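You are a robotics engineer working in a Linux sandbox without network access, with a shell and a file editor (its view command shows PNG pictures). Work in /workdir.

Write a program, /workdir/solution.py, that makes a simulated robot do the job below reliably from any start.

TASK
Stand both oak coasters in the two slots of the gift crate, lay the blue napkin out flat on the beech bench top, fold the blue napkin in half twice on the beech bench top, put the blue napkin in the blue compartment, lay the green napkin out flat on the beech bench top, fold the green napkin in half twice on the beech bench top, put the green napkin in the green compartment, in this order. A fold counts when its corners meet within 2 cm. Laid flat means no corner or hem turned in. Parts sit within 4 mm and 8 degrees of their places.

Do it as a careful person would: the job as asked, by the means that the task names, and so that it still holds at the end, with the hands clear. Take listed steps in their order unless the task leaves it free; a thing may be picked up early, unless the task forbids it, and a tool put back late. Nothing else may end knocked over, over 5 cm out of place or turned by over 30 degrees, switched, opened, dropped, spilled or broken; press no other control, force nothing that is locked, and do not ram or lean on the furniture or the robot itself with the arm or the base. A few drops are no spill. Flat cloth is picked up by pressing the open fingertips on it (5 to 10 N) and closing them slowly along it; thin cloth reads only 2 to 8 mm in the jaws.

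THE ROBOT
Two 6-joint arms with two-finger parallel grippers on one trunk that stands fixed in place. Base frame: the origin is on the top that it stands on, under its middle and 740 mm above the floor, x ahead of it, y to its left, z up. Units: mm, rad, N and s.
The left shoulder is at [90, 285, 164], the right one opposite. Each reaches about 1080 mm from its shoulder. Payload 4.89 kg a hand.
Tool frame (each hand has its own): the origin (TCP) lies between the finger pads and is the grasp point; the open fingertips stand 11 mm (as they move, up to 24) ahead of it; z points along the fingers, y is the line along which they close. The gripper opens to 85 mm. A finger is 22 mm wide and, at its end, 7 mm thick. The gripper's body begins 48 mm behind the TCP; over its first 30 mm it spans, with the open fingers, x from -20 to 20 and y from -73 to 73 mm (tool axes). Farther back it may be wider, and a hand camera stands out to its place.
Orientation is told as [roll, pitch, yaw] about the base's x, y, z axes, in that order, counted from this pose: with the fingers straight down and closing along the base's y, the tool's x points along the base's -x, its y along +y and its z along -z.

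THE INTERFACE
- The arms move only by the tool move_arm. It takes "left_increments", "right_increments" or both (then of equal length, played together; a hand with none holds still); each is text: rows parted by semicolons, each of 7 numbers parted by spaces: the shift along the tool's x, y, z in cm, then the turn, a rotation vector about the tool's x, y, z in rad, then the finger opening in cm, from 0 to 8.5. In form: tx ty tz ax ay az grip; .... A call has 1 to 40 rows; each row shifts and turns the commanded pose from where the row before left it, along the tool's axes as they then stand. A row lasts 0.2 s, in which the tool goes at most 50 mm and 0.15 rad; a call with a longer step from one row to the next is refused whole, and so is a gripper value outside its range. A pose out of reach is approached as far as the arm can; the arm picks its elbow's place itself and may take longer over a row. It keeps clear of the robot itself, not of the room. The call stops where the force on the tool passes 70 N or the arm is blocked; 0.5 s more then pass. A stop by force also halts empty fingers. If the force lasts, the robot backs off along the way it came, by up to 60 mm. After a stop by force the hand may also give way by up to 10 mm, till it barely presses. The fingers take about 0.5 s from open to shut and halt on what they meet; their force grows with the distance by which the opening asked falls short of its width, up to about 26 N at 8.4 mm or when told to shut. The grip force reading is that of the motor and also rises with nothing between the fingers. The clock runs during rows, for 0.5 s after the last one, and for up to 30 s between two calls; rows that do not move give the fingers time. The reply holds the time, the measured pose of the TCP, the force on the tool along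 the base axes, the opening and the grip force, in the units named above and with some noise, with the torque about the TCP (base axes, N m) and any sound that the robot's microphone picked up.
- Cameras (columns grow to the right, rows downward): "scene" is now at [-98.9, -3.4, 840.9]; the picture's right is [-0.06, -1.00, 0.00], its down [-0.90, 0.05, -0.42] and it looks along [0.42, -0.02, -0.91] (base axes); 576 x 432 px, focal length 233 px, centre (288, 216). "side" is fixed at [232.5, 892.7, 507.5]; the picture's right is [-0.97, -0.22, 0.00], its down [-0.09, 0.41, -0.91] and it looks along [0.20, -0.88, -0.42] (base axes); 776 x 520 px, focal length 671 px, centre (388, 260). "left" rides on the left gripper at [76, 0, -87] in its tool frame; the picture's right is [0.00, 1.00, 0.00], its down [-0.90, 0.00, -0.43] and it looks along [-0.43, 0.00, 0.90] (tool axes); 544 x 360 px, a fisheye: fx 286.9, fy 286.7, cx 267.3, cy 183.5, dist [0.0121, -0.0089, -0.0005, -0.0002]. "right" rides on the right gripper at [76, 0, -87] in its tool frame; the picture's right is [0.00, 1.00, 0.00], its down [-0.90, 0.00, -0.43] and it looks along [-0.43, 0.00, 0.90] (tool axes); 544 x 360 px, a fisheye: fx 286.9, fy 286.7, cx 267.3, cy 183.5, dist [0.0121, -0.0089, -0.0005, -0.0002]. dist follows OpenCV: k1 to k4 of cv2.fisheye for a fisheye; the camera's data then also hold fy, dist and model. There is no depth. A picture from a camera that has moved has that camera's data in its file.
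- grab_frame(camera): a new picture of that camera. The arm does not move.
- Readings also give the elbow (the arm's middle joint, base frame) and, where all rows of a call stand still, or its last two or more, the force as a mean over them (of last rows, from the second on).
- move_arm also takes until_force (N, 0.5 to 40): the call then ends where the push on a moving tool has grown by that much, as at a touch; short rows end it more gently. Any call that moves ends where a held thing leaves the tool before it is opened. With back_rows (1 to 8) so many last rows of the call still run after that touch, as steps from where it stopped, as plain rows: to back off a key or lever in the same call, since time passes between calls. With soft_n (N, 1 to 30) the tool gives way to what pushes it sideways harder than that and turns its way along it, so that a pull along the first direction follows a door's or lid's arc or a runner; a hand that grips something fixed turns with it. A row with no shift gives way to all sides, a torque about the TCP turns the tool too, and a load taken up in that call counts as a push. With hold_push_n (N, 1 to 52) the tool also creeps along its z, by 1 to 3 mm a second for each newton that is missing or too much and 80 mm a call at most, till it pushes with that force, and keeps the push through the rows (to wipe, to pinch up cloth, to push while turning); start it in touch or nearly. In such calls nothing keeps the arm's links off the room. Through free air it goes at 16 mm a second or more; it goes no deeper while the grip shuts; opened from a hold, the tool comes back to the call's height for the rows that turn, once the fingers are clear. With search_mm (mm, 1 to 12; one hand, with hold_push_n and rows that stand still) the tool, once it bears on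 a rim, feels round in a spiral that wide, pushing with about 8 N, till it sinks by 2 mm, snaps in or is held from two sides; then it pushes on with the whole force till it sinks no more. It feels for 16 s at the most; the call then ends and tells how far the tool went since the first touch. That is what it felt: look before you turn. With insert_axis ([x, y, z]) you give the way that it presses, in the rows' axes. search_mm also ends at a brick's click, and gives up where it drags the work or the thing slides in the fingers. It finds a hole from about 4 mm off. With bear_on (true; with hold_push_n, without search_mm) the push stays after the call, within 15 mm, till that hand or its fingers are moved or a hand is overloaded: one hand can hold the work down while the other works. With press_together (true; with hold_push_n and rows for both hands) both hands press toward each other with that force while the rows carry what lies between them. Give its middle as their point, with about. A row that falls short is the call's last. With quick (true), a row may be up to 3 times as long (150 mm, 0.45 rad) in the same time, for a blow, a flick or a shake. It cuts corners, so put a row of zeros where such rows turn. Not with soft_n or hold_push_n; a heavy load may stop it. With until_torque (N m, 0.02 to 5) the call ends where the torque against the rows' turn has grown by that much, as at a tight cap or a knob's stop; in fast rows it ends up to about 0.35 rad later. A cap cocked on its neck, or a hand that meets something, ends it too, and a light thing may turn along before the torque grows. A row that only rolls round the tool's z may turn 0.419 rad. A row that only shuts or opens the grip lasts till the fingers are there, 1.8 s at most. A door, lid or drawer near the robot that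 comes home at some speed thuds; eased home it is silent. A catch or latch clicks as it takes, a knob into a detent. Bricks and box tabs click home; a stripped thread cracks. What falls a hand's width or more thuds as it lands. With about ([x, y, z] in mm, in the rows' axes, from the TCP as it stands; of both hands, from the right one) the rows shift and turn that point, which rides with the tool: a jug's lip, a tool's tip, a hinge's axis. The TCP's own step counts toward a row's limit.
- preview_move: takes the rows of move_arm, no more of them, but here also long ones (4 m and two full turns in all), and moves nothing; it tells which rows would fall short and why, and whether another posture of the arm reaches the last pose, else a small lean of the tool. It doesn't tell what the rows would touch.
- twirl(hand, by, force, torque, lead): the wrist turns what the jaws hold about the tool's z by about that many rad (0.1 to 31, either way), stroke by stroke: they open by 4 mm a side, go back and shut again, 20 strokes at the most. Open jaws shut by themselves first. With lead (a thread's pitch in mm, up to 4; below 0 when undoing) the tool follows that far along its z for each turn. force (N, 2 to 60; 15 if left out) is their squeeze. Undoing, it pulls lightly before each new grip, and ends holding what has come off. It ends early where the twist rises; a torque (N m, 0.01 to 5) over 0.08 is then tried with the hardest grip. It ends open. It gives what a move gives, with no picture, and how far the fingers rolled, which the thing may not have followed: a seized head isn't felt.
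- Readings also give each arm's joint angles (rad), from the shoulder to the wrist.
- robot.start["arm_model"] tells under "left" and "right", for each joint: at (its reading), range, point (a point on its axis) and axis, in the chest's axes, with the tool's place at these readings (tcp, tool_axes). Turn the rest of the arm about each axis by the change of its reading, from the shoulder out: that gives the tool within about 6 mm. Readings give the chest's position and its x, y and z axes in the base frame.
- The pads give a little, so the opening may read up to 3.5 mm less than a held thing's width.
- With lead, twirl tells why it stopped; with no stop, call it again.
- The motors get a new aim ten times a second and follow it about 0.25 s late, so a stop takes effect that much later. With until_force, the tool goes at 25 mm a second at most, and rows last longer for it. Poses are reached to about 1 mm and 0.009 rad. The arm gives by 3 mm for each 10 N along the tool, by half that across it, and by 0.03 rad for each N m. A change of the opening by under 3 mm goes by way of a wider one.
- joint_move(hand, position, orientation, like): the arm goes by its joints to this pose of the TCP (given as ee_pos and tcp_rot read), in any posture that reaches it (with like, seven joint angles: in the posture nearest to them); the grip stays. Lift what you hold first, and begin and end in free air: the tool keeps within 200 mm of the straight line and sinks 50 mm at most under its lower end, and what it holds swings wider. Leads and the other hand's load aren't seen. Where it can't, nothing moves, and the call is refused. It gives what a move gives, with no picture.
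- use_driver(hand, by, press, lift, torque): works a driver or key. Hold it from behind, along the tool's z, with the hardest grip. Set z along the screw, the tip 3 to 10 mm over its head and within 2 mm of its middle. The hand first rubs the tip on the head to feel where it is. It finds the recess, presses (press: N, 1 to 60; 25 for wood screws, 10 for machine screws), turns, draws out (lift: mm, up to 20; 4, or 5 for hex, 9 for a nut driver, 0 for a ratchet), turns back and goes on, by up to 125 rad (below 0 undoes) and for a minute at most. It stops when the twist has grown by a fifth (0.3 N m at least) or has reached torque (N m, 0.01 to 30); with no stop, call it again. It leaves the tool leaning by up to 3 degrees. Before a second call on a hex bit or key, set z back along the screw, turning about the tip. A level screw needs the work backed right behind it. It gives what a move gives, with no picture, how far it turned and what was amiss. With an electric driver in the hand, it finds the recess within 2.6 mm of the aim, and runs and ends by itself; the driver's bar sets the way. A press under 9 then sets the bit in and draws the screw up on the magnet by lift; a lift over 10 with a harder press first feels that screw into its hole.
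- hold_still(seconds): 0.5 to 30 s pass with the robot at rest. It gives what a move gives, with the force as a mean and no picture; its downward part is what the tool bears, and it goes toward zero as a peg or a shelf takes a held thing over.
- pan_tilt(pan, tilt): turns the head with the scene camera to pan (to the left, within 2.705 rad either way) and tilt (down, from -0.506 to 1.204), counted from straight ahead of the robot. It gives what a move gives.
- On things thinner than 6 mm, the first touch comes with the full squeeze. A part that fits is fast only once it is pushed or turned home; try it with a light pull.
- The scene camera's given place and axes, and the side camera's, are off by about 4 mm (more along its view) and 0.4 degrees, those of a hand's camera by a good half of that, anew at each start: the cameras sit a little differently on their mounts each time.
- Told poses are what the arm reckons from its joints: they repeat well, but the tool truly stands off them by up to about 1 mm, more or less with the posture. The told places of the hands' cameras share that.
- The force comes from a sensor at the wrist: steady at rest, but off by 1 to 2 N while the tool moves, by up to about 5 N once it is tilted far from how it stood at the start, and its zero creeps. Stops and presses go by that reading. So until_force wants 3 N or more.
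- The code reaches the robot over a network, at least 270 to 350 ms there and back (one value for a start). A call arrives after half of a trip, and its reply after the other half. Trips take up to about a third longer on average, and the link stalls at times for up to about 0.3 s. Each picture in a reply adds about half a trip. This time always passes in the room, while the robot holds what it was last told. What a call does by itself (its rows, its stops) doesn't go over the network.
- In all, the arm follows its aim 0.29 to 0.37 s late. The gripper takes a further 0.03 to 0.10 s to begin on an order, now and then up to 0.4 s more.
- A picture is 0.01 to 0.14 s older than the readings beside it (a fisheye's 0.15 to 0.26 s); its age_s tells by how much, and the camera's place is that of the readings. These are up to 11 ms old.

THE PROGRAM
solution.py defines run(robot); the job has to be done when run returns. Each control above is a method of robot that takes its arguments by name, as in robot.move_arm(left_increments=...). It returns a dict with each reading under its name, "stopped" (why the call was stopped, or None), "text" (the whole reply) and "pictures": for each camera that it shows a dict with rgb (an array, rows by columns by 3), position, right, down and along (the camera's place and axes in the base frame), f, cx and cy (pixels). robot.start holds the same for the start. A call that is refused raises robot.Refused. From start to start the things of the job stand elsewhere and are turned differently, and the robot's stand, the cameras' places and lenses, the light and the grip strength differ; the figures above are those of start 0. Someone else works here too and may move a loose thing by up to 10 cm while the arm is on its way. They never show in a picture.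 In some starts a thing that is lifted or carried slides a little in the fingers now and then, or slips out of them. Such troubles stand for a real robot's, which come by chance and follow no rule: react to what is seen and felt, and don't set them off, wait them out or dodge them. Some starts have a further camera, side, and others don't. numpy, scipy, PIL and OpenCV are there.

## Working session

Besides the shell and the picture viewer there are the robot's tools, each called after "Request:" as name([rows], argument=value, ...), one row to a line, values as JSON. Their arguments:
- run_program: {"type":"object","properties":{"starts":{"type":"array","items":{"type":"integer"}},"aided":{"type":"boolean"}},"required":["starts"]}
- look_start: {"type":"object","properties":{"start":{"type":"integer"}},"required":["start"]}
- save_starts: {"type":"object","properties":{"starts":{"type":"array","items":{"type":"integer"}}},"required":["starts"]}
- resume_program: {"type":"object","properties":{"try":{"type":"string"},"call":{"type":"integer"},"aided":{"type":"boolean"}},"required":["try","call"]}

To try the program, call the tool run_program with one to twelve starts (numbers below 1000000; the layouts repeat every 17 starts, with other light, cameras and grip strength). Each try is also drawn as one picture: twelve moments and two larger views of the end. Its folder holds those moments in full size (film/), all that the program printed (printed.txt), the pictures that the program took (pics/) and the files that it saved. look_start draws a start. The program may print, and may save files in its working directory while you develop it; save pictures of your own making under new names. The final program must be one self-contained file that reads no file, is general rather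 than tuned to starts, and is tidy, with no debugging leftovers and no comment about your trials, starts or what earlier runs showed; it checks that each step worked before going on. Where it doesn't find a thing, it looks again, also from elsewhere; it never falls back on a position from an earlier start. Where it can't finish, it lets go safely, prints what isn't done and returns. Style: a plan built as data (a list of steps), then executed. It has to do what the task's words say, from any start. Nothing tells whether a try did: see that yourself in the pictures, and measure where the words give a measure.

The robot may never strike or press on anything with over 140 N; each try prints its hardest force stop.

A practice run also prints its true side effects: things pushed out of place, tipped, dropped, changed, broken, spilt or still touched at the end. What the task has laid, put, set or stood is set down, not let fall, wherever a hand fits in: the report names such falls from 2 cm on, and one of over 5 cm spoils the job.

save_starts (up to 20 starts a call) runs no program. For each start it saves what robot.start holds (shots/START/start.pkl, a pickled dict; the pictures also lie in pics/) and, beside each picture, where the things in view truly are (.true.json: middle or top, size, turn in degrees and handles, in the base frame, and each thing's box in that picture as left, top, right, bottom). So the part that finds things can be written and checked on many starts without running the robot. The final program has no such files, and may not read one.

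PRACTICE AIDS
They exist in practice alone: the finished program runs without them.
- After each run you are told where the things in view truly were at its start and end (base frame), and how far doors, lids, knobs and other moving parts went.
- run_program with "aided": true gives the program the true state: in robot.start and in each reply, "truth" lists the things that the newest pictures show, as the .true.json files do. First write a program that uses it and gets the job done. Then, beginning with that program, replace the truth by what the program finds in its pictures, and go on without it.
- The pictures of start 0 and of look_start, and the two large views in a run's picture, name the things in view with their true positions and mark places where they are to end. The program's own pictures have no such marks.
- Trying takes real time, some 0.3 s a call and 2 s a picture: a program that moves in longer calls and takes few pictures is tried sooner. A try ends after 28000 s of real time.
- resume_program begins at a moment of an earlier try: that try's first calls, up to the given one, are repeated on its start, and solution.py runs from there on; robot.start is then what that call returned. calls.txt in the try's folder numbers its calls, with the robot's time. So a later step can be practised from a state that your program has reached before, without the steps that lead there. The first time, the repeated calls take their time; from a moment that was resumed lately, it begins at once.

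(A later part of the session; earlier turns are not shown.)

```bash
cd /workdir; sed -n 278,365p src/napkin.py; cat src/bench.py
```

```text
            self.arms.move(at(0.08, 25), at(0, 10), step=12)
            self.unpinch(starts, END_DEPTH + 6, slide=1.0, level=1.0)
            raise Trouble("the lower layer did not come along")
        self.arms.move(at(0.6, 62, lean / 3), at(0.88, 34, lean), at(1, 12, lean), step=12)
        self.arms.holding.clear()
        self.arms.move(at(1, 14, lean, 8), at(1, 16, lean, 18), at(1, 48, lean, 18, 36 * lean), step=6)
        self.arms.route({hand: self.arms.aim[hand].but(z=130) for hand in starts})
        tell(self.arms, "released")  #dev

    def smooth_down(self, grips, reach):
        """Pins a folded napkin with one finger of each hand and sweeps the other ones out over its end."""
        self.arms.route(*[{hand: fingers_at(grip, 0, height, 0) for hand, grip in grips.items()} for height in (130, 30)])
        self.unpinch(grips, reach, slide=1.0, level=5.0, drop=4.0)

    def carry(self, hand, start, end):
        """Lifts a folded napkin by the edge that is pinched and draws it down over the far rim of its compartment."""
        def at(grip, back, height):
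            return {hand: fingers_at(grip, grip.inward * back, height, LOOSE_GRIP)}

        tail = SIDE / 2 + 2 - FOLD_DEPTH
        rim = tail + 27
        self.arms.move(at(start, 0, 3), at(start, 0, 8), at(start, 1, 15), at(start, 3, 25), step=6)
        self.arms.move(at(start, 25, 80), at(start, 45, 135), step=12)
        self.arms.route(at(start, 55, 225), at(end, rim + 54, 225), at(end, rim + 54, tail + 76), step=30)
        tell(self.arms, "hanging")  #dev
        path = [(rim + 50, RIM_TOP + tail - 5), (rim - 30, RIM_TOP + 0.62 * tail), (35, 48), (10, 22), (0, FLOOR_TOP + 7)]
        self.arms.move(*[at(end, *point) for point in path], step=12)
        tell(self.arms, "landed")  #dev
        self.unpinch({hand: end}, FOLD_DEPTH - 6, slide=1.0, level=FLOOR_TOP + 2)

    def set_down(self):
        """Lays whatever cloth is still held on the bench, with one hand."""
        arms = self.arms
        aloft = [hand for hand in arms.holding if arms.aim[hand].pos[2] > 70]
        holder = max(aloft, key=lambda hand: arms.aim[hand].pos[2], default=None)
        arms.holding = {holder: CLOTH_HOLD} if holder else {}
        if holder:
            arms.park([OTHER[holder]])
            way = np.array([0.0, OUTWARD[holder]])
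            grip = Grip(np.array([WORK_SPOT[0], 0.0]), -way, 0.0)
            arms.route({holder: arms.aim[holder].but(z=max(arms.aim[holder].pos[2], 380))},
                       {holder: fingers_at(grip, -140 * way, 355, 0)})
            arms.move(*[{holder: fingers_at(grip, way * y, z, 0)} for y, z in ((-120, 270), (120, 8))], step=20)
            self.release([holder], way)


# ---------------------------------------------------------------- the napkins

class Napkin:
    """One napkin on its way from a heap to its compartment."""

    def __init__(self, moves, colour):
        self.moves, self.bench, self.arms, self.colour = moves, moves.bench, moves.arms, colour
        self.side = "left" if COMPARTMENT_Y[colour] > 0 else "right"
        self.outline = None  # as last seen; None once it may have moved
        self.handled = False
        self.held_side = np.zeros(2)  # the side by which it was last laid down is a fold more often than a hem
        self.hem_lays = 0  # since it was last shaken out
        self.stretches = self.strokes = 0  # since it was last laid down
        self.folds = 0  # that it is known to have
        self.attempts = 0  # at folding it
        self.misses = []  # places where a pinch caught nothing

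    def look_at(self, spot):
        """The patch of its colour that is nearest to a spot, seen from above that spot."""
        hand = "left" if spot[1] > -130 else "right"
        place = np.minimum(spot + [42, 0], [560, np.inf])
        place = ARM_BASE[hand] + unit(place - ARM_BASE[hand]) * max(length(place - ARM_BASE[hand]), 300)
        self.arms.route({hand: Pose([*place, 300], turned(0, 0.15), OPEN), OTHER[hand]: parked(OTHER[hand])})
        view = self.bench.look(hand)
        mask = colour_mask(view, self.colour, zoom=2)
        view.blank(mask, self.bench.compartment(self.colour), (COMPARTMENT + 4,) * 2, [RIM_TOP], zoom=2)
        found = [outline for outline in patches(view, mask, self.colour, 3.0)
                 if 60 < outline.middle[0] < 720 and abs(outline.middle[1] - self.bench.crate.middle[1]) < 600
                 and min(length(outline.middle - base) for base in ARM_BASE.values()) > 170]
        return max(found, key=lambda outline: outline.depth(spot), default=None)

    def look_round(self, spot):
        for _ in range(3):
            outline = self.look_at(spot)
            if outline is None or length(outline.middle - spot) < 50:
                break
            spot = outline.middle
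        return outline

    def find(self):
        beside = np.array([0, 280 * OUTWARD[self.side]])
        outline = self.look_round(WORK_SPOT if self.handled else self.bench.crate.at(beside))
from motion import *  #src
from sight import *  #src
# ---------------------------------------------------------------- the bench

FLOOR_POINTS = grid(*[np.linspace(-60, 60, 41)] * 2)


def hang_pose(holder, yaw=0.0):
    """Where a hand holds a napkin up for the other one."""
    return Pose([345.0, 160.0 * OUTWARD[holder], 540.0], turned(yaw), 0)


def lookout(taker):
    """From where a hand looks at the napkin that the other one holds up."""
    yaw = halfway(taker).yaw(taker)
    return Pose([*(hang_pose(OTHER[taker]).pos[:2] - 175 * heading(yaw)), 315], turned(yaw, -1.15), OPEN)


class Bench:
    """What the cameras have told of the bench and the crate."""

    def __init__(self, arms):
        self.arms = arms
        self.camera_error = np.zeros(3)  # of the left hand's camera, in its tool's axes
        self.camera_checked = False
        self.gains = {}  # of each hand's camera, against its colour cast
        self.crate = self.crate_view = None
        self.obstacles = []  # low things that the fingers keep off, each a place and half its size
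        self.bare_floors = {}
        self.backdrops = {}

    def look(self, camera):
        view = View(self.arms.robot.grab_frame(camera=camera)["pictures"][camera])  #final
        view = snap(self.arms, camera)  #dev
        if camera == "left":
            view.pos -= self.arms.aim["left"].axes @ self.camera_error
        if camera in HANDS and self.gains.get(camera) is None and view.axes[2, 2] < -0.85:
            self.gains[camera] = white_balance(view)
            log("gains", camera, None if self.gains[camera] is None else self.gains[camera].round(2).tolist())  #dev
        if self.gains.get(camera) is not None:
            view.rgb = np.where(view.rgb.max(-1, keepdims=True) < 252, view.rgb * self.gains[camera], view.rgb)
        return view

    def search_crate(self):
        """The crate's rough place, as the head's camera sees it, or else the left hand's from high up."""
        for camera, pan in (("scene", None), ("scene", 0.0), ("left", None), ("scene", 0.5), ("scene", -0.5)):
            aside = {hand: parked(hand).but(grip=self.arms.aim[hand].grip) for hand in HANDS}
            if camera == "left":
                self.arms.route(aside, {"left": Pose([480, -30, 380], turned(), aside["left"].grip)})
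            if pan is not None:
                self.arms.route(aside)
                self.arms.robot.pan_tilt(pan=pan, tilt=1.15)
            crate = spot_crate(self.look(camera), Place([400, 0], 0), 400, degrees_within(180, 6))
            log("spot", crate.middle, crate.yaw, crate.score)  #dev
            if crate.score > 1.0:
                return crate
        raise Trouble("the crate is not to be seen")

    def look_at_crate(self, turn=0.0):
        """Finds the crate's exact place from above, with the left hand."""
        self.crate = self.crate or self.search_crate()
        for _ in range(4):
            guess, yaw = self.crate, self.crate.yaw + turn
            above = Pose([*(guess.middle + 15 * heading(yaw)), 208], turned(yaw), self.arms.aim["left"].grip)
            aside = parked("right").but(by=[0, min(guess.middle[1], 0), 0])
            self.arms.route({"left": above, "right": aside})
            self.crate_view = self.look("left")
            rough = spot_crate(self.crate_view, guess, 130, degrees_within(30, 5))
            self.crate = measure_crate(self.crate_view, rough) if rough.score > 0.9 else self.search_crate()
            log("crate", self.crate.middle, "%.1f deg, scores %.2f %.2f" % (np.degrees(self.crate.yaw), rough.score, self.crate.score), "true", truth(self.arms, "plywood gift crate"))  #dev
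            if rough.score > 0.9 and length(self.crate.middle - guess.middle) < 20:
                return self.crate
        raise Trouble("the crate could not be measured")

    def check_camera(self):
        """Finds how far the left hand's camera is off: its error turns with the hand, the crate does not."""
        from_behind, from_before = self.look_at_crate(-np.pi), self.look_at_crate()
        error = (from_before.middle - from_behind.middle) / 2
        log("camera error", error)  #dev
        if length(error) < 12:
            self.camera_error = self.arms.aim["left"].axes.T @ np.r_[error, 0]
            self.camera_checked = True

    def note_backgrounds(self):
        """Takes the pictures against which a napkin shows up later: in its compartment and hanging in the air."""
        self.look_at_crate()
        self.bare_floors = {colour: self.floor_brightness(colour) for colour in COMPARTMENT_Y}
        for taker in HANDS:
            self.arms.route({OTHER[taker]: hang_pose(OTHER[taker]).but(grip=OPEN), taker: halfway(taker)},
                            {taker: lookout(taker)})
            self.backdrops[taker] = self.look(taker)
            self.arms.route({taker: halfway(taker)})
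        self.arms.route({hand: parked(hand) for hand in HANDS})

    def crate_colour(self, xs, ys):
        """The colour of a part of the crate's top in the last look at it."""
        colours = self.crate_view.sample(log_colours(self.crate_view), self.crate.at(grid(xs, ys)), RIM_TOP)
        return np.median(colours, axis=(0, 1))

    def compartment(self, colour):
        return Place(self.crate.at([0, COMPARTMENT_Y[colour]]), self.crate.yaw)

    def floor_brightness(self, colour):
        points = self.compartment(colour).at(FLOOR_POINTS)
        return self.crate_view.sample(log_colours(self.crate_view)[..., 0], points, FLOOR_TOP + 4)

    def contents(self, colour):
        """An outline for cloth that darkens a compartment's floor in the last look at the crate; None if it is bare."""
        if np.median(self.floor_brightness(colour) - self.bare_floors[colour]) > -0.1:
            return None
        corners = self.compartment(colour).at(np.array([[1, 1], [-1, 1], [-1, -1], [1, -1]]) * SIDE / 4)
        return Outline(np.vstack([np.linspace(a, b, 60) for a, b in sides(corners)]))

    def overhang(self, colour):
        """The area of cloth that lies on and just beyond a compartment's rim in the last look at the crate."""
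        points = grid(*[np.arange(-130.0, 131.0, 2.0)] * 2)
        cloth = self.crate_view.sample(colour_mask(self.crate_view, colour), self.compartment(colour).at(points), RIM_TOP)
        return 4 * int(cloth[np.abs(points).max(-1) > COMPARTMENT + 5].sum())

    def has_room(self, hand, point, yaw, opening):
        """Whether an upright hand reaches down to a point, clear of the crate's walls and of the coasters."""
        frame = Place(point, yaw)
        fingers = frame.at(grid([-13, 13], np.linspace(-1, 1, 5) * (opening / 2 + 9)))
        body = frame.at([(-100, 0), (-76, -25), (-76, 25), (-50, 0), *grid([-20, 20], [-73, -36, 0, 36, 73]).reshape(-1, 2)])
        within = any(np.abs(self.compartment(colour).local(fingers)).max() < COMPARTMENT - 5 for colour in COMPARTMENT_Y)
        return (length(point - ARM_BASE[hand]) > 262 and 70 < point[0] < 660 and length(point) > 108
                and OUTWARD[hand] * point[1] > -25 - 0.8 * point[0] and abs(yaw - mid_yaw(hand, point)) < 2.9
                and (within or self.crate.clearance(fingers, CRATE) > 4)
                and self.crate.clearance(body, (52, 30)) > 0
                and all(place.clearance(fingers, half) > 0 for place, half in self.obstacles))
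```

```bash
cd /workdir; cat src/sight.py src/geo.py; cat exp/common.py; cat tools/story.sh
```

```text
from geo import *  #src
# ---------------------------------------------------------------- seeing cloth

WOOD_TINT = np.array([0.22, 0.0, -0.34])


def white_balance(view):
    """Gains for red, green and blue that give the wood in a picture its usual colour."""
    logs = np.log(view.rgb.reshape(-1, 3) + 4.0)
    tints = logs - logs[:, 1:2]
    wood = (tints[:, 0] > 0.02) & (tints[:, 2] < -0.08) & (logs[:, 1] > np.percentile(logs[:, 1], 40)) & (logs.max(1) < np.log(254))
    return np.exp(WOOD_TINT - np.median(tints[wood], axis=0)) if wood.mean() > 0.05 else None


def log_colours(view):
    """Brightness, redness and blueness as logarithms, counted from those of the bench."""
    r, g, b = cv2.split(np.log(cv2.GaussianBlur(view.rgb.astype(np.float32), (0, 0), 0.6) + 4))
    colours = np.dstack([g, r - g, b - g])
    wood = colours[(r - b > 0.35) & (r - b < 1.0) & (r - g > 0.1) & (r - g < 0.36) & (g > np.percentile(g, 40))]
    return colours - np.median(wood if len(wood) > 500 else colours.reshape(-1, 3), axis=0)


def colour_mask(view, colour, zoom=1):
    """Where a picture, enlarged by zoom, shows blue or green."""
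    smooth = cv2.GaussianBlur(view.rgb.astype(np.float32), (0, 0), 0.7)
    r, g, b = cv2.split(cv2.resize(smooth, None, fx=zoom, fy=zoom, interpolation=cv2.INTER_LINEAR))
    if colour == "blue":
        mask = (b > 1.1 * r + 4) & (b > 1.03 * g + 2)
    else:
        mask = (g > r + 2) & (g > 1.12 * b + 3)
    return cv2.morphologyEx(mask.astype(np.uint8), cv2.MORPH_OPEN, np.ones((3, 3), np.uint8))


def contours_of(mask):
    contours, _ = cv2.findContours(mask, cv2.RETR_EXTERNAL, cv2.CHAIN_APPROX_NONE)
    return [contour for contour in contours if len(contour) > 40]


# A convex corner of an outline; doubt is near 0 for a crisp right angle.
Corner = namedtuple("Corner", "index tip inward doubt")


class Outline:
    """The edge of a cloth on the bench, counter-clockwise in steps of 2 mm."""

    def __init__(self, points):
        if cross(points, np.roll(points, -1, 0)).sum() < 0:
            points = points[::-1]
        for _ in range(2):
            points = (np.roll(points, 1, 0) + points + np.roll(points, -1, 0)) / 3
        ring = np.vstack([points, points[:1]])
        way = np.r_[0, np.cumsum(np.linalg.norm(np.diff(ring, axis=0), axis=1))]
        marks = np.arange(0, way[-1], 2.0)
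        self.points = np.stack([np.interp(marks, way, ring[:, k]) for k in range(2)], 1)
        self.polygon = self.points.astype(np.float32)
        moments = cv2.moments(self.polygon)
        self.area = moments["m00"]
        self.middle = np.array([moments["m10"], moments["m01"]]) / max(self.area, 1e-9)

    def stretch(self, first, last):
        count = len(self.points)
        return self.points[(first + np.arange((last - first) % count + 1)) % count]

    def depth(self, point):
        """How far a point lies inside (negative: outside)."""
        return cv2.pointPolygonTest(self.polygon, (float(point[0]), float(point[1])), True)

    def box(self):
        """The corners, counter-clockwise, of the smallest rectangle round it."""
        corners = cv2.boxPoints(cv2.minAreaRect(self.polygon)).astype(float)
        return corners if cross(corners[1] - corners[0], corners[2] - corners[1]) > 0 else corners[::-1]

    def quad(self):
        """The corners, counter-clockwise, where lines through its four sides meet."""
        corners = self.box()
        for _ in range(2):
            lines = []
            for a, b in sides(corners):
                along, off = (self.points - a) @ (b - a) / length(b - a) ** 2, cross(unit(b - a), self.points - a)
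                side = (along > 0.14) & (along < 0.86) & (off < 35)
                if side.sum() < 8:
                    return self.box()
                lines.append(fit_line(self.points[side])[:2])
            corners = np.array([meeting(*lines[k - 1], *lines[k]) for k in range(4)])
        return corners

    def tips(self):
        """The corners of its quad, each moved to where the edges beside it truly run."""
        corners, found = self.quad(), []
        for before, corner, after in zip(np.roll(corners, 1, 0), corners, np.roll(corners, -1, 0)):
            ways = np.array([unit(before - corner), unit(after - corner)])
            local = ((self.points - corner) @ np.linalg.pinv(ways)).T
            beside = [off[(along > 8) & (along < 32) & (np.abs(off) < 13)] for off, along in (local, local[::-1])]
            found.append(corner + [np.median(offs) if len(offs) else 0.0 for offs in beside] @ ways)
        return np.array(found)

    def dents(self, corners):
        """For each side of a quad, how far the cloth falls short of it at the worst, its corners included."""
        return np.array([max(-self.depth(point) for point in np.linspace(a, b, 15)) for a, b in sides(corners)])

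    def corners(self):
        p = self.points
        back, on = np.roll(p, 9, 0) - p, np.roll(p, -9, 0) - p
        angles = np.arctan2(cross(on, back), (on * back).sum(1)) % (2 * np.pi)
        sharpest = angles <= ndimage.minimum_filter1d(angles, 17, mode="wrap")
        found = []
        for i in np.nonzero(sharpest & (angles < np.radians(145)))[0]:
            a, u, rough_a = fit_line(self.stretch(i - 16, i - 3)[::-1])
            b, v, rough_b = fit_line(self.stretch(i + 3, i + 16))
            if abs(cross(u, v)) > 0.2:
                meet = meeting(a, u, b, v)
                blunt = np.linalg.norm(self.stretch(i - 4, i + 4) - meet, axis=1).min()
                skew = abs(np.degrees(np.arccos(u @ v)) - 88)
                doubt = skew / 12 + (max(blunt - 2, 0) + 2 * (rough_a + rough_b)) / 2.5
                found.append(Corner(i, meet if blunt < 6 else p[i], unit(u + v), doubt))
        return found

    def hems(self):
        """Stretches from corner to corner that may be a whole hem, each with the doubt that it is one."""
        corners, found = self.corners(), []
        for a in corners:
            for b in corners:
                span = length(b.tip - a.tip)
                if SIDE - 55 < span < SIDE + 13:
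                    bow = np.abs(cross(unit(b.tip - a.tip), self.stretch(a.index, b.index) - a.tip)).max()
                    better, worse = sorted([a.doubt, b.doubt])
                    found.append((better + min(worse, 6) / 2 + bow / 8 + max(SIDE - 5 - span, 0) / 15, a.tip, b.tip))
        return found


def patches(view, mask, colour, z):
    """Outlines of the parts of a colour mask, at twice the picture's size, that lie at height z; teal is not blue."""
    blueness, found = log_colours(view)[..., 2], []
    for contour in contours_of(mask):
        filled = cv2.drawContours(np.zeros_like(mask), [contour], 0, 1, -1)[::2, ::2] > 0
        points = view.on_level((contour[:, 0] - 0.5) / 2, z)
        if filled.any() and np.abs(points).max() < 1200 and (colour != "blue" or np.median(blueness[filled]) > 0.41):
            found.append(Outline(points))
    return [outline for outline in found if outline.area > 2500]


def silhouette(view, backdrop, colour):
    """Where a hanging napkin may be: its colour, or, as grazing light bleaches it, a change from the backdrop."""
    rows, columns = np.indices(view.rgb.shape[:2])
    source = backdrop.project(view.pos + 1500 * view.rays(np.stack([columns, rows], -1))).astype(np.float32)
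    before = cv2.remap(backdrop.rgb, source, None, cv2.INTER_LINEAR, borderMode=cv2.BORDER_REPLICATE)
    before, now = (np.log(cv2.GaussianBlur(rgb.astype(np.float32), (0, 0), 0.7) + 12) for rgb in (before, view.rgb))
    coloured = colour_mask(view, colour) > 0
    now -= np.median((now - before)[~coloured & (before.max(-1) < np.log(250))], axis=0)
    near = np.ones((3, 3), np.uint8)
    change = np.maximum(cv2.erode(before, near) - now, now - cv2.dilate(before, near)).max(-1)
    changed = (change > 0.16) & (ndimage.distance_transform_edt(~coloured) < 45)
    mask = cv2.morphologyEx((changed | coloured).astype(np.uint8), cv2.MORPH_CLOSE, np.ones((5, 7), np.uint8))
    return cv2.dilate(mask, np.ones((3, 9), np.uint8))


def carve(shots):
    """The points that all silhouettes allow, counted from the hold and in axes that turn with the holding hand."""
    span = np.arange(-135.0, 136.0, 3.0)
    cells = grid(span, span, -np.arange(90.0, 360.0, 3.0))
    points = cells.reshape(-1, 3)
    left = np.arange(len(points))
    for view, mask, hold, yaw in shots:
        pixels = np.round(view.project(hold + points[left] @ spin(yaw).T)).astype(int)
        pixels = np.clip(pixels, 0, np.array(mask.shape[::-1]) - 1)
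        left = left[mask[pixels[:, 1], pixels[:, 0]] > 0]
    solid = np.zeros(len(points), bool)
    solid[left] = True
    labels, count = ndimage.label(solid.reshape(cells.shape[:3]), np.ones((3, 3, 3)))
    return points[labels.ravel() == 1 + np.bincount(labels.ravel())[1:].argmax()] if count else points[:0]


# ---------------------------------------------------------------- seeing the crate and the coasters

def mirrored(*boxes):
    """Boxes (x, y, length, width, weight) together with their mirror images in both axes."""
    return [(sx * x, sy * y, *rest) for x, y, *rest in boxes for sx in (1, -1) for sy in (1, -1)]


FLOOR_PATTERN = [box for colour, own in (("green", np.array([1, 0])), ("blue", np.array([0, 1]))) for box in (
    (0, COMPARTMENT_Y[colour], 150, 150, own / 150 ** 2), (0, COMPARTMENT_Y[colour], 220, 216, -own / 220 ** 2 / 2))]
BLOCK_PATTERN = mirrored((65.5, SLOT_Y, 37, 11.7, 1 / 1200), (65.5, SLOT_Y, 47, 21.7, -1 / 2830),
                         (87, 110, 6, 160, -1 / 4800), (87, 110, 14, 160, 1 / 11200))
EDGE_PATTERN = [(-4, 0, 86, 10, 1.6 / 860), (-4, 0, 98, 22, -0.6 / 860)]  # its far chamfer is out of sight


def draw_pattern(boxes, half, cell):
    """The sum of weighted boxes as an array that is centred on the origin."""
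    marks = [np.arange(-n, n + 1) * cell for n in np.ceil(half / cell)]
    pattern = 0.0
    for x, y, long, wide, weight in boxes:
        cover = [np.clip((size / 2 - np.abs(m - mid)) / cell + 0.5, 0, 1)
                 for m, mid, size in zip(marks, (x, y), (long, wide))]
        pattern = pattern + np.outer(*cover)[..., None] * np.atleast_1d(weight) * cell ** 2
    return pattern.astype(np.float32)


def peak(values, index):
    """The place of a maximum between samples."""
    if not 0 < index < len(values) - 1:
        return float(index)
    before, top, after = values[index - 1:index + 2]
    return index + 0.5 * (before - after) / min(before - 2 * top + after, -1e-9)


def match(view, image, boxes, z, guess, reach, turns, cell):
    """The place near a guess at which a pattern of boxes at height z fits an image best."""
    half = np.max([(abs(x) + long / 2, abs(y) + wide / 2) for x, y, long, wide, _ in boxes], axis=0)
    pattern = draw_pattern(boxes, half, cell)
    steps = np.ceil(np.broadcast_to(reach, 2) / cell)
    points = grid(*[np.arange(-n, n + 1) * cell for n in np.ceil(half / cell) + steps])
    found = []
    for turn in turns:
        frame = Place(guess.middle, guess.yaw + turn)
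        scores = cv2.matchTemplate(view.sample(image, frame.at(points), z), pattern, cv2.TM_CCORR)
        i, j = np.unravel_index(scores.argmax(), scores.shape)
        shift = (np.array([peak(scores[:, j], i), peak(scores[i], j)]) - steps) * cell
        found.append(Place(frame.at(shift), frame.yaw, float(scores[i, j])))
    scores = np.array([place.score for place in found])
    best = found[scores.argmax()]
    turn = np.interp(peak(scores, scores.argmax()), range(len(turns)), turns)
    return Place(best.middle, guess.yaw + turn, best.score)


def spot_crate(view, guess, reach, turns):
    """The crate's rough place, by the colours of its two compartments."""
    floors = np.dstack([colour_mask(view, colour) for colour in ("green", "blue")]).astype(np.float32)
    return match(view, floors, FLOOR_PATTERN, (RIM_TOP + FLOOR_TOP) / 2, guess, reach, turns, 5.0)


def measure_crate(view, guess):
    """The crate's exact place, by the pale blocks at the ends of its slots and by its dark rim."""
    brightness = np.clip(log_colours(view)[..., 0], -0.9, 0.0)
    rough = match(view, brightness, BLOCK_PATTERN, RIM_TOP, guess, (25, 11), degrees_within(9, 1.5), 1.5)
    return match(view, brightness, BLOCK_PATTERN, RIM_TOP, rough, 3, degrees_within(1.2, 0.4), 0.5)


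def find_edge(view, likeness, guess, reach, turns):
    """The top edge of an upright coaster, given how much each pixel looks like it."""
    rough = match(view, likeness, EDGE_PATTERN, COASTER_TOP, guess, reach, turns, 2.5)
    return match(view, likeness, EDGE_PATTERN, COASTER_TOP, rough, 6, degrees_within(6, 1.5), 0.8)
"""Packs the gift crate: two coasters into its slots, two napkins laid out, folded twice and put away.

Lengths are in mm and angles in rad, in the robot's base frame.
"""
import re
from collections import namedtuple
from functools import partial

import cv2
import numpy as np
from scipy import ndimage
from scipy.spatial.transform import Rotation

SIDE = 250.0  # of a napkin
CRATE = np.array([90.0, 198.0])  # half its length and width
COMPARTMENT = 84.0  # half its side
COMPARTMENT_Y = {"green": 108.0, "blue": -108.0}
SLOT_Y = 12.25
RIM_TOP, FLOOR_TOP = 36.0, 6.0
COASTER_TOP = 98.0  # as it stands in its holder
WORK_SPOT = np.array([230.0, 0.0])  # the stretch of bench before the crate that both hands reach
UP = np.array([0.0, 0.0, 1.0])


class Trouble(Exception):
    """A step did not go as planned."""


# ---------------------------------------------------------------- geometry

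def length(v):
    return float(np.linalg.norm(v))


def unit(v):
    return v / max(length(v), 1e-9)


def heading(angle):
    return np.array([np.cos(angle), np.sin(angle)])


def bearing(v):
    return float(np.arctan2(v[1], v[0]))


def left_of(v):
    return np.array([-v[1], v[0]])


def cross(a, b):
    return a[..., 0] * b[..., 1] - a[..., 1] * b[..., 0]


def nearest_angle(angle, middle, period=2 * np.pi):
    return (angle - middle + period / 2) % period - period / 2 + middle


def spin(angle):
    return Rotation.from_euler("z", angle).as_matrix()


def degrees_within(most, step):
    return np.radians(np.arange(-most, most + step / 2, step))


def grid(*marks):
    return np.stack(np.meshgrid(*marks, indexing="ij"), -1)


def meeting(a, u, b, v):
    """Where the line through a along u meets that through b along v."""
    return a + u * cross(b - a, v) / (cross(u, v) or 1e-9)


def fit_line(points):
    """A point on the best line, its direction from the first point to the last, and the scatter about it."""
    middle = points.mean(0)
    _, spread, axes = np.linalg.svd(points - middle, full_matrices=False)
    return middle, axes[0] * np.sign(axes[0] @ (points[-1] - points[0]) + 1e-9), spread[-1] / np.sqrt(len(points))


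def sides(corners):
    return list(zip(corners, np.roll(corners, -1, 0)))


def side_lengths(corners):
    return np.array([length(b - a) for a, b in sides(corners)])


def facing(corners, way):
    """The corners in an order that begins with the two of the side that faces that way."""
    return np.roll(corners, -int(np.argmax([(a + b) @ way for a, b in sides(corners)])), 0)


class Place:
    """A middle and a turn on the bench; score tells how well a picture bore it out."""

    def __init__(self, middle, yaw, score=0.0):
        self.middle, self.yaw, self.score = np.array(middle, float), float(yaw), score
        self.axes = np.array([heading(yaw), left_of(heading(yaw))])

    def at(self, points):
        return self.middle + np.asarray(points, float) @ self.axes

    def local(self, points):
        return (np.asarray(points, float) - self.middle) @ self.axes.T

    def clearance(self, points, half):
        """How far the nearest of the points stays outside a box that is centred here."""
        return (np.abs(self.local(points)) - half).max(-1).min()


class View:
    """A picture with its camera's place and lens."""

    def __init__(self, picture):
        self.rgb = np.ascontiguousarray(picture["rgb"])
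        self.pos = np.array(picture["position"], float)
        u, _, vt = np.linalg.svd(np.array([picture["right"], picture["down"], picture["along"]], float))
        self.axes = u @ vt
        self.f = np.array([picture["f"], picture.get("fy", picture["f"])], float)
        self.c = np.array([picture["cx"], picture["cy"]], float)
        self.dist = np.array(picture["dist"], float) if picture.get("model") == "fisheye" else None

    def bend(self, theta):
        t2, k = theta * theta, self.dist
        return theta * (1 + t2 * (k[0] + t2 * (k[1] + t2 * (k[2] + t2 * k[3]))))

    def project(self, points):
        q = (np.asarray(points, float) - self.pos) @ self.axes.T
        if self.dist is None:
            xy = q[..., :2] / np.maximum(q[..., 2:], 1e-3)
        else:
            r = np.maximum(np.linalg.norm(q[..., :2], axis=-1, keepdims=True), 1e-9)
            xy = q[..., :2] / r * self.bend(np.minimum(np.arctan2(r, q[..., 2:]), 1.5))
        return xy * self.f + self.c

    def rays(self, pixels):
        xy = (np.asarray(pixels, float) - self.c) / self.f
        if self.dist is None:
            d = np.concatenate([xy, np.ones_like(xy[..., :1])], -1)
        else:
            r = np.maximum(np.linalg.norm(xy, axis=-1, keepdims=True), 1e-9)
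            theta = r.copy()
            for _ in range(6):
                theta += r - self.bend(theta)
            d = np.concatenate([xy / r * np.sin(theta), np.cos(theta)], -1)
        d = d @ self.axes
        return d / np.linalg.norm(d, axis=-1, keepdims=True)

    def on_level(self, pixels, z):
        """The points of the level z that these pixels show."""
        d = self.rays(pixels)
        return (self.pos + d * ((z - self.pos[2]) / np.minimum(d[..., 2:], -1e-3)))[..., :2]

    def pixels(self, points, z):
        return self.project(np.concatenate([points, np.full_like(points[..., :1], z)], -1))

    def sample(self, image, points, z):
        """An image's values at a grid of points on the level z; zero where the camera does not see them."""
        return cv2.remap(image, self.pixels(points, z).astype(np.float32), None, cv2.INTER_LINEAR)

    def blank(self, image, place, half, levels, zoom=1):
        """Clears the part of an image, enlarged by zoom, that shows a box."""
        points = place.at(grid(*[np.linspace(-h, h, 9) for h in half]).reshape(-1, 2))
        pixels = np.concatenate([self.pixels(points, z) for z in levels])
        cv2.fillConvexPoly(image, cv2.convexHull(np.round(pixels * zoom).astype(np.int32)), 0)
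def run_no(): return int(os.getcwd().split("/")[-1].split("_")[0])
def true_open(arms):
    t = truth(arms, COLOUR[0]); return t[0][1] if t else 0
def setup(robot, resumed=False):
    arms = Arms(robot); bench = Bench(arms); moves = ClothMoves(bench); coasters = Coasters(bench)
    nap = Napkin(moves, "blue")
    if resumed:
        LAST[0] = robot.start
        c = things(robot.start, "plywood gift crate")[0]
        bench.crate = Place(c["centre"][:2], 0.0); nap.handled = True
    def act(text, f, look=True):
        log("ACT", text, "napkin t", arms.reply["t"], "call", CALLS[0])
        try: f()
        except (Trouble, robot.Refused) as e:
            log("TROUBLE", e); let_go(arms, coasters, moves)
        nap.outline = None
        if look: nap.seen()
    return arms, bench, moves, nap, act
def true_corners(arms):
    return np.array(things(LAST[0], COLOUR[0])[0]["own_corners"], float)
def peek(arms, holder, tag):
    other = OTHER[holder]; s = OUTWARD[other]; p = arms.aim[holder].fingertips()
    arms.route({other: Pose([p[0] + 70, p[1] + 170 * s, 200], turned(-1.9 * s, -0.6), OPEN)})
    shot(arms, tag, [other])
    arms.route({other: parked(other)})
def gap_now(arms):
    t = things(LAST[0], COLOUR[0])
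    if not t: return -1
    c = np.array(t[0]["own_corners"], float); return max(length(p - q) for p in c for q in c)
#!/bin/bash
r=$1; shift
for s in "$@"; do echo "=== $s"; grep -E "^(T |stroke1|reopened|TROUBLE|behind|BACK|DONE|CRASH|halved\?|quartered\?|STOP|tip |hems \[\(|SMOOTH|STROKE)" /workdir/runs/${r}_start$s/log.txt | grep -v "held thing left" | sed -E 's/^tip .*/S/; s/^hems .*/H/; s/^SMOOTH.*/m/; s/^STROKE.*/k/; s/^(stroke1|reopened) .*TRUE \[\((\[\[.*\]\]).*/\1 \2/; s/ open [0-9. ]+$//; s/ call.*//; s/the (blue|green) napkin//; s/  +/ /g' | grep -v "^DONE \(find\|stand\|fold\)" | grep -v "^${SKIP:-zzz}" | uniq | awk '{ if (length($0)==1) printf "%s",$0; else print }' | cut -c1-120; done
```

```bash
cd /workdir; cat src/coasters.py
```

```text
from bench import *  #src
# ---------------------------------------------------------------- the coasters

GRASP_Z, CARRY_Z = COASTER_TOP - 2, 225.0
FOOT = 88.0  # how far the held coaster's bottom edge lies ahead of the TCP, unless it has slid in the fingers
# The way into a slot, one corner first: the bottom edge's shift along the slot, its height over the rim, and its tilt.
WAY_IN = [(-5, 5, 0.3), (-0.5, -5, 0.1), (0, -12, 0), (0, -36, 0)]


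class Coasters:
    """Takes the coasters from their holder and stands them in the slots, with the left hand."""

    def __init__(self, bench):
        self.bench, self.arms = bench, bench.arms
        self.edge_colour = None
        self.taken_from = None  # where the coaster in the hand stood

    def stands_in(self, slot):
        """Whether a coaster hides the pale block at the far end of a slot."""
        self.bench.look_at_crate()
        say(self.arms, "slots", "oak coaster", [])  #dev
        return self.bench.crate_colour(np.arange(52.0, 66.0), slot + np.arange(-3.0, 4.0))[0] < -0.45

    def look_for(self, guess, reach, turns):
        view = self.bench.look("left")
        offs = (log_colours(view) - self.edge_colour) / [0.35, 0.075, 0.2]
        likeness = np.exp(-0.5 * (offs ** 2).sum(-1)).astype(np.float32)
        view.blank(likeness, self.bench.crate, CRATE + 6, [0, RIM_TOP])
        view.blank(likeness, self.bench.crate, (52, 24), [RIM_TOP, COASTER_TOP + 4])
        edge = find_edge(view, likeness, guess, reach, turns)
        log("edge", edge.middle, "%.1f deg, score %.2f" % (np.degrees(edge.yaw), edge.score), "true", truth(self.arms, "oak coaster"))  #dev
        return edge if edge.score > 0.3 else None

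    def look_closely(self, edge):
        """Follows a coaster until a look from just above finds it where it is expected."""
        for _ in range(4):
            yaw = nearest_angle(edge.yaw, 0, np.pi)
            place = np.minimum(edge.middle + 22 * heading(yaw), [665, np.inf])
            self.arms.route({"left": Pose([*place, 165], turned(yaw), 60)})
            guess = Place(edge.middle, yaw)
            edge = self.look_for(guess, 16, degrees_within(15, 5)) or self.look_for(guess, 120, degrees_within(45, 5))
            if edge is None or length(edge.middle - guess.middle) < 12:
                return edge
        return None

    def find(self):
        """A coaster that stands outside the crate."""
        y = self.bench.crate.middle[1]
        for spot in ((500, y + 450), (480, y + 300), (380, y + 400), (500, y + 550), (330, y + 100)):
            self.arms.route({"left": Pose([spot[0] + 20, spot[1] - 20, 300], turned(0, 0.3), OPEN)})
            edge = self.look_for(Place(spot, 0), 200, degrees_within(90, 6))
            edge = edge and self.look_closely(edge)
            if edge:
                return edge
        raise Trouble("no upright coaster is to be seen outside the crate")

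    def take(self):
        arms, edge = self.arms, self.find()
        grasp = Pose([*edge.middle, GRASP_Z], turned(edge.yaw), 36)
        arms.route({"left": grasp.but(z=135)})
        if arms.move({"left": grasp}, step=5, until_force=6):
            raise Trouble("a finger met something beside the coaster")
        arms.move({"left": grasp.but(grip=0)})
        say(arms, "grasp", "oak coaster", ["left"])  #dev
        if not 6 < arms.opening("left") < 14:
            raise Trouble("the fingers did not shut on a coaster")
        arms.holding["left"], self.taken_from = 5.0, edge
        self.bench.obstacles.append((edge, (58, 30)))
        arms.move({"left": grasp.but(z=125, grip=0)}, step=8)
        arms.route({"left": grasp.but(z=CARRY_Z, grip=0)}, step=30)

    def lower_into(self, slot, offset):
        """Feels for a slot with a corner of the held coaster, rights it there and lets go once it is seated."""
        arms, clear = self.arms, 40.0

        def at(shift, along, height, tilt):
            axes = turned(slot.yaw, tilt)
            return {"left": Pose(np.r_[slot.at(shift + [along, 0]), RIM_TOP + height] - FOOT * axes[:, 2], axes, 0)}

        arms.route(at(np.zeros(2), -5, arms.aim["left"].pos[2] - FOOT - RIM_TOP, 0.3))
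        for aside in offset + 1.3 * np.array([0, -1, 1, -2, 2]):
            for along in (-1, -4, 2, -7, 5):
                shift = np.array([along, aside])
                arms.move(at(shift, -5, clear, 0.3), step=20)
                arms.move(*[at(shift, *point) for point in WAY_IN], step=4, turn=0.05, until_force=6)
                reached = arms.aim["left"].pos[2] + FOOT * arms.aim["left"].axes[2, 2] - RIM_TOP
                say(arms, "lowered %s to %.1f" % (shift, reached), "oak coaster", ["left"])  #dev
                if reached < -9:
                    self.let_go()
                    return True
                clear = max(reached + 5, 18)
                arms.move(*[at(shift, *point) for point in [*WAY_IN[::-1], (-5, clear, 0.3)] if point[1] > reached], step=10)
                if reached > 8:
                    break
        arms.route({"left": arms.aim["left"].but(z=CARRY_Z, axes=turned(slot.yaw))})
        return False

    def let_go(self):
        self.arms.holding.clear()
        self.taken_from, loose = None, self.arms.aim["left"].but(grip=17)
        self.arms.move({"left": loose})
        self.arms.move({"left": loose.but(z=145)}, step=12)
        self.arms.route({"left": loose.but(z=CARRY_Z, grip=OPEN)})

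    def put_back(self):
        """Returns a coaster that is still in the hand to its holder."""
        if self.taken_from and self.arms.holding:
            over = Pose([*self.taken_from.middle, CARRY_Z], turned(self.taken_from.yaw), 0)
            self.arms.route({"left": self.arms.aim["left"].but(z=CARRY_Z)}, {"left": over}, {"left": over.but(z=155)})
            self.arms.move({"left": over.but(z=GRASP_Z - 6)}, step=4, until_force=6)
            self.let_go()
        self.taken_from = None

    def stand(self, slot):
        middle_wall = self.bench.crate_colour(np.arange(-80.0, 80.0), np.arange(-2.0, 3.0))
        if self.edge_colour is None:
            self.edge_colour = middle_wall + [0.14, -0.07, 0.12]
        self.take()
        for offset in (0, 0.65, -0.4):
            crate = self.bench.look_at_crate()
            if self.lower_into(Place(crate.at([0, slot]), crate.yaw), offset):
                return
        raise Trouble("the coaster does not go into its slot")
```

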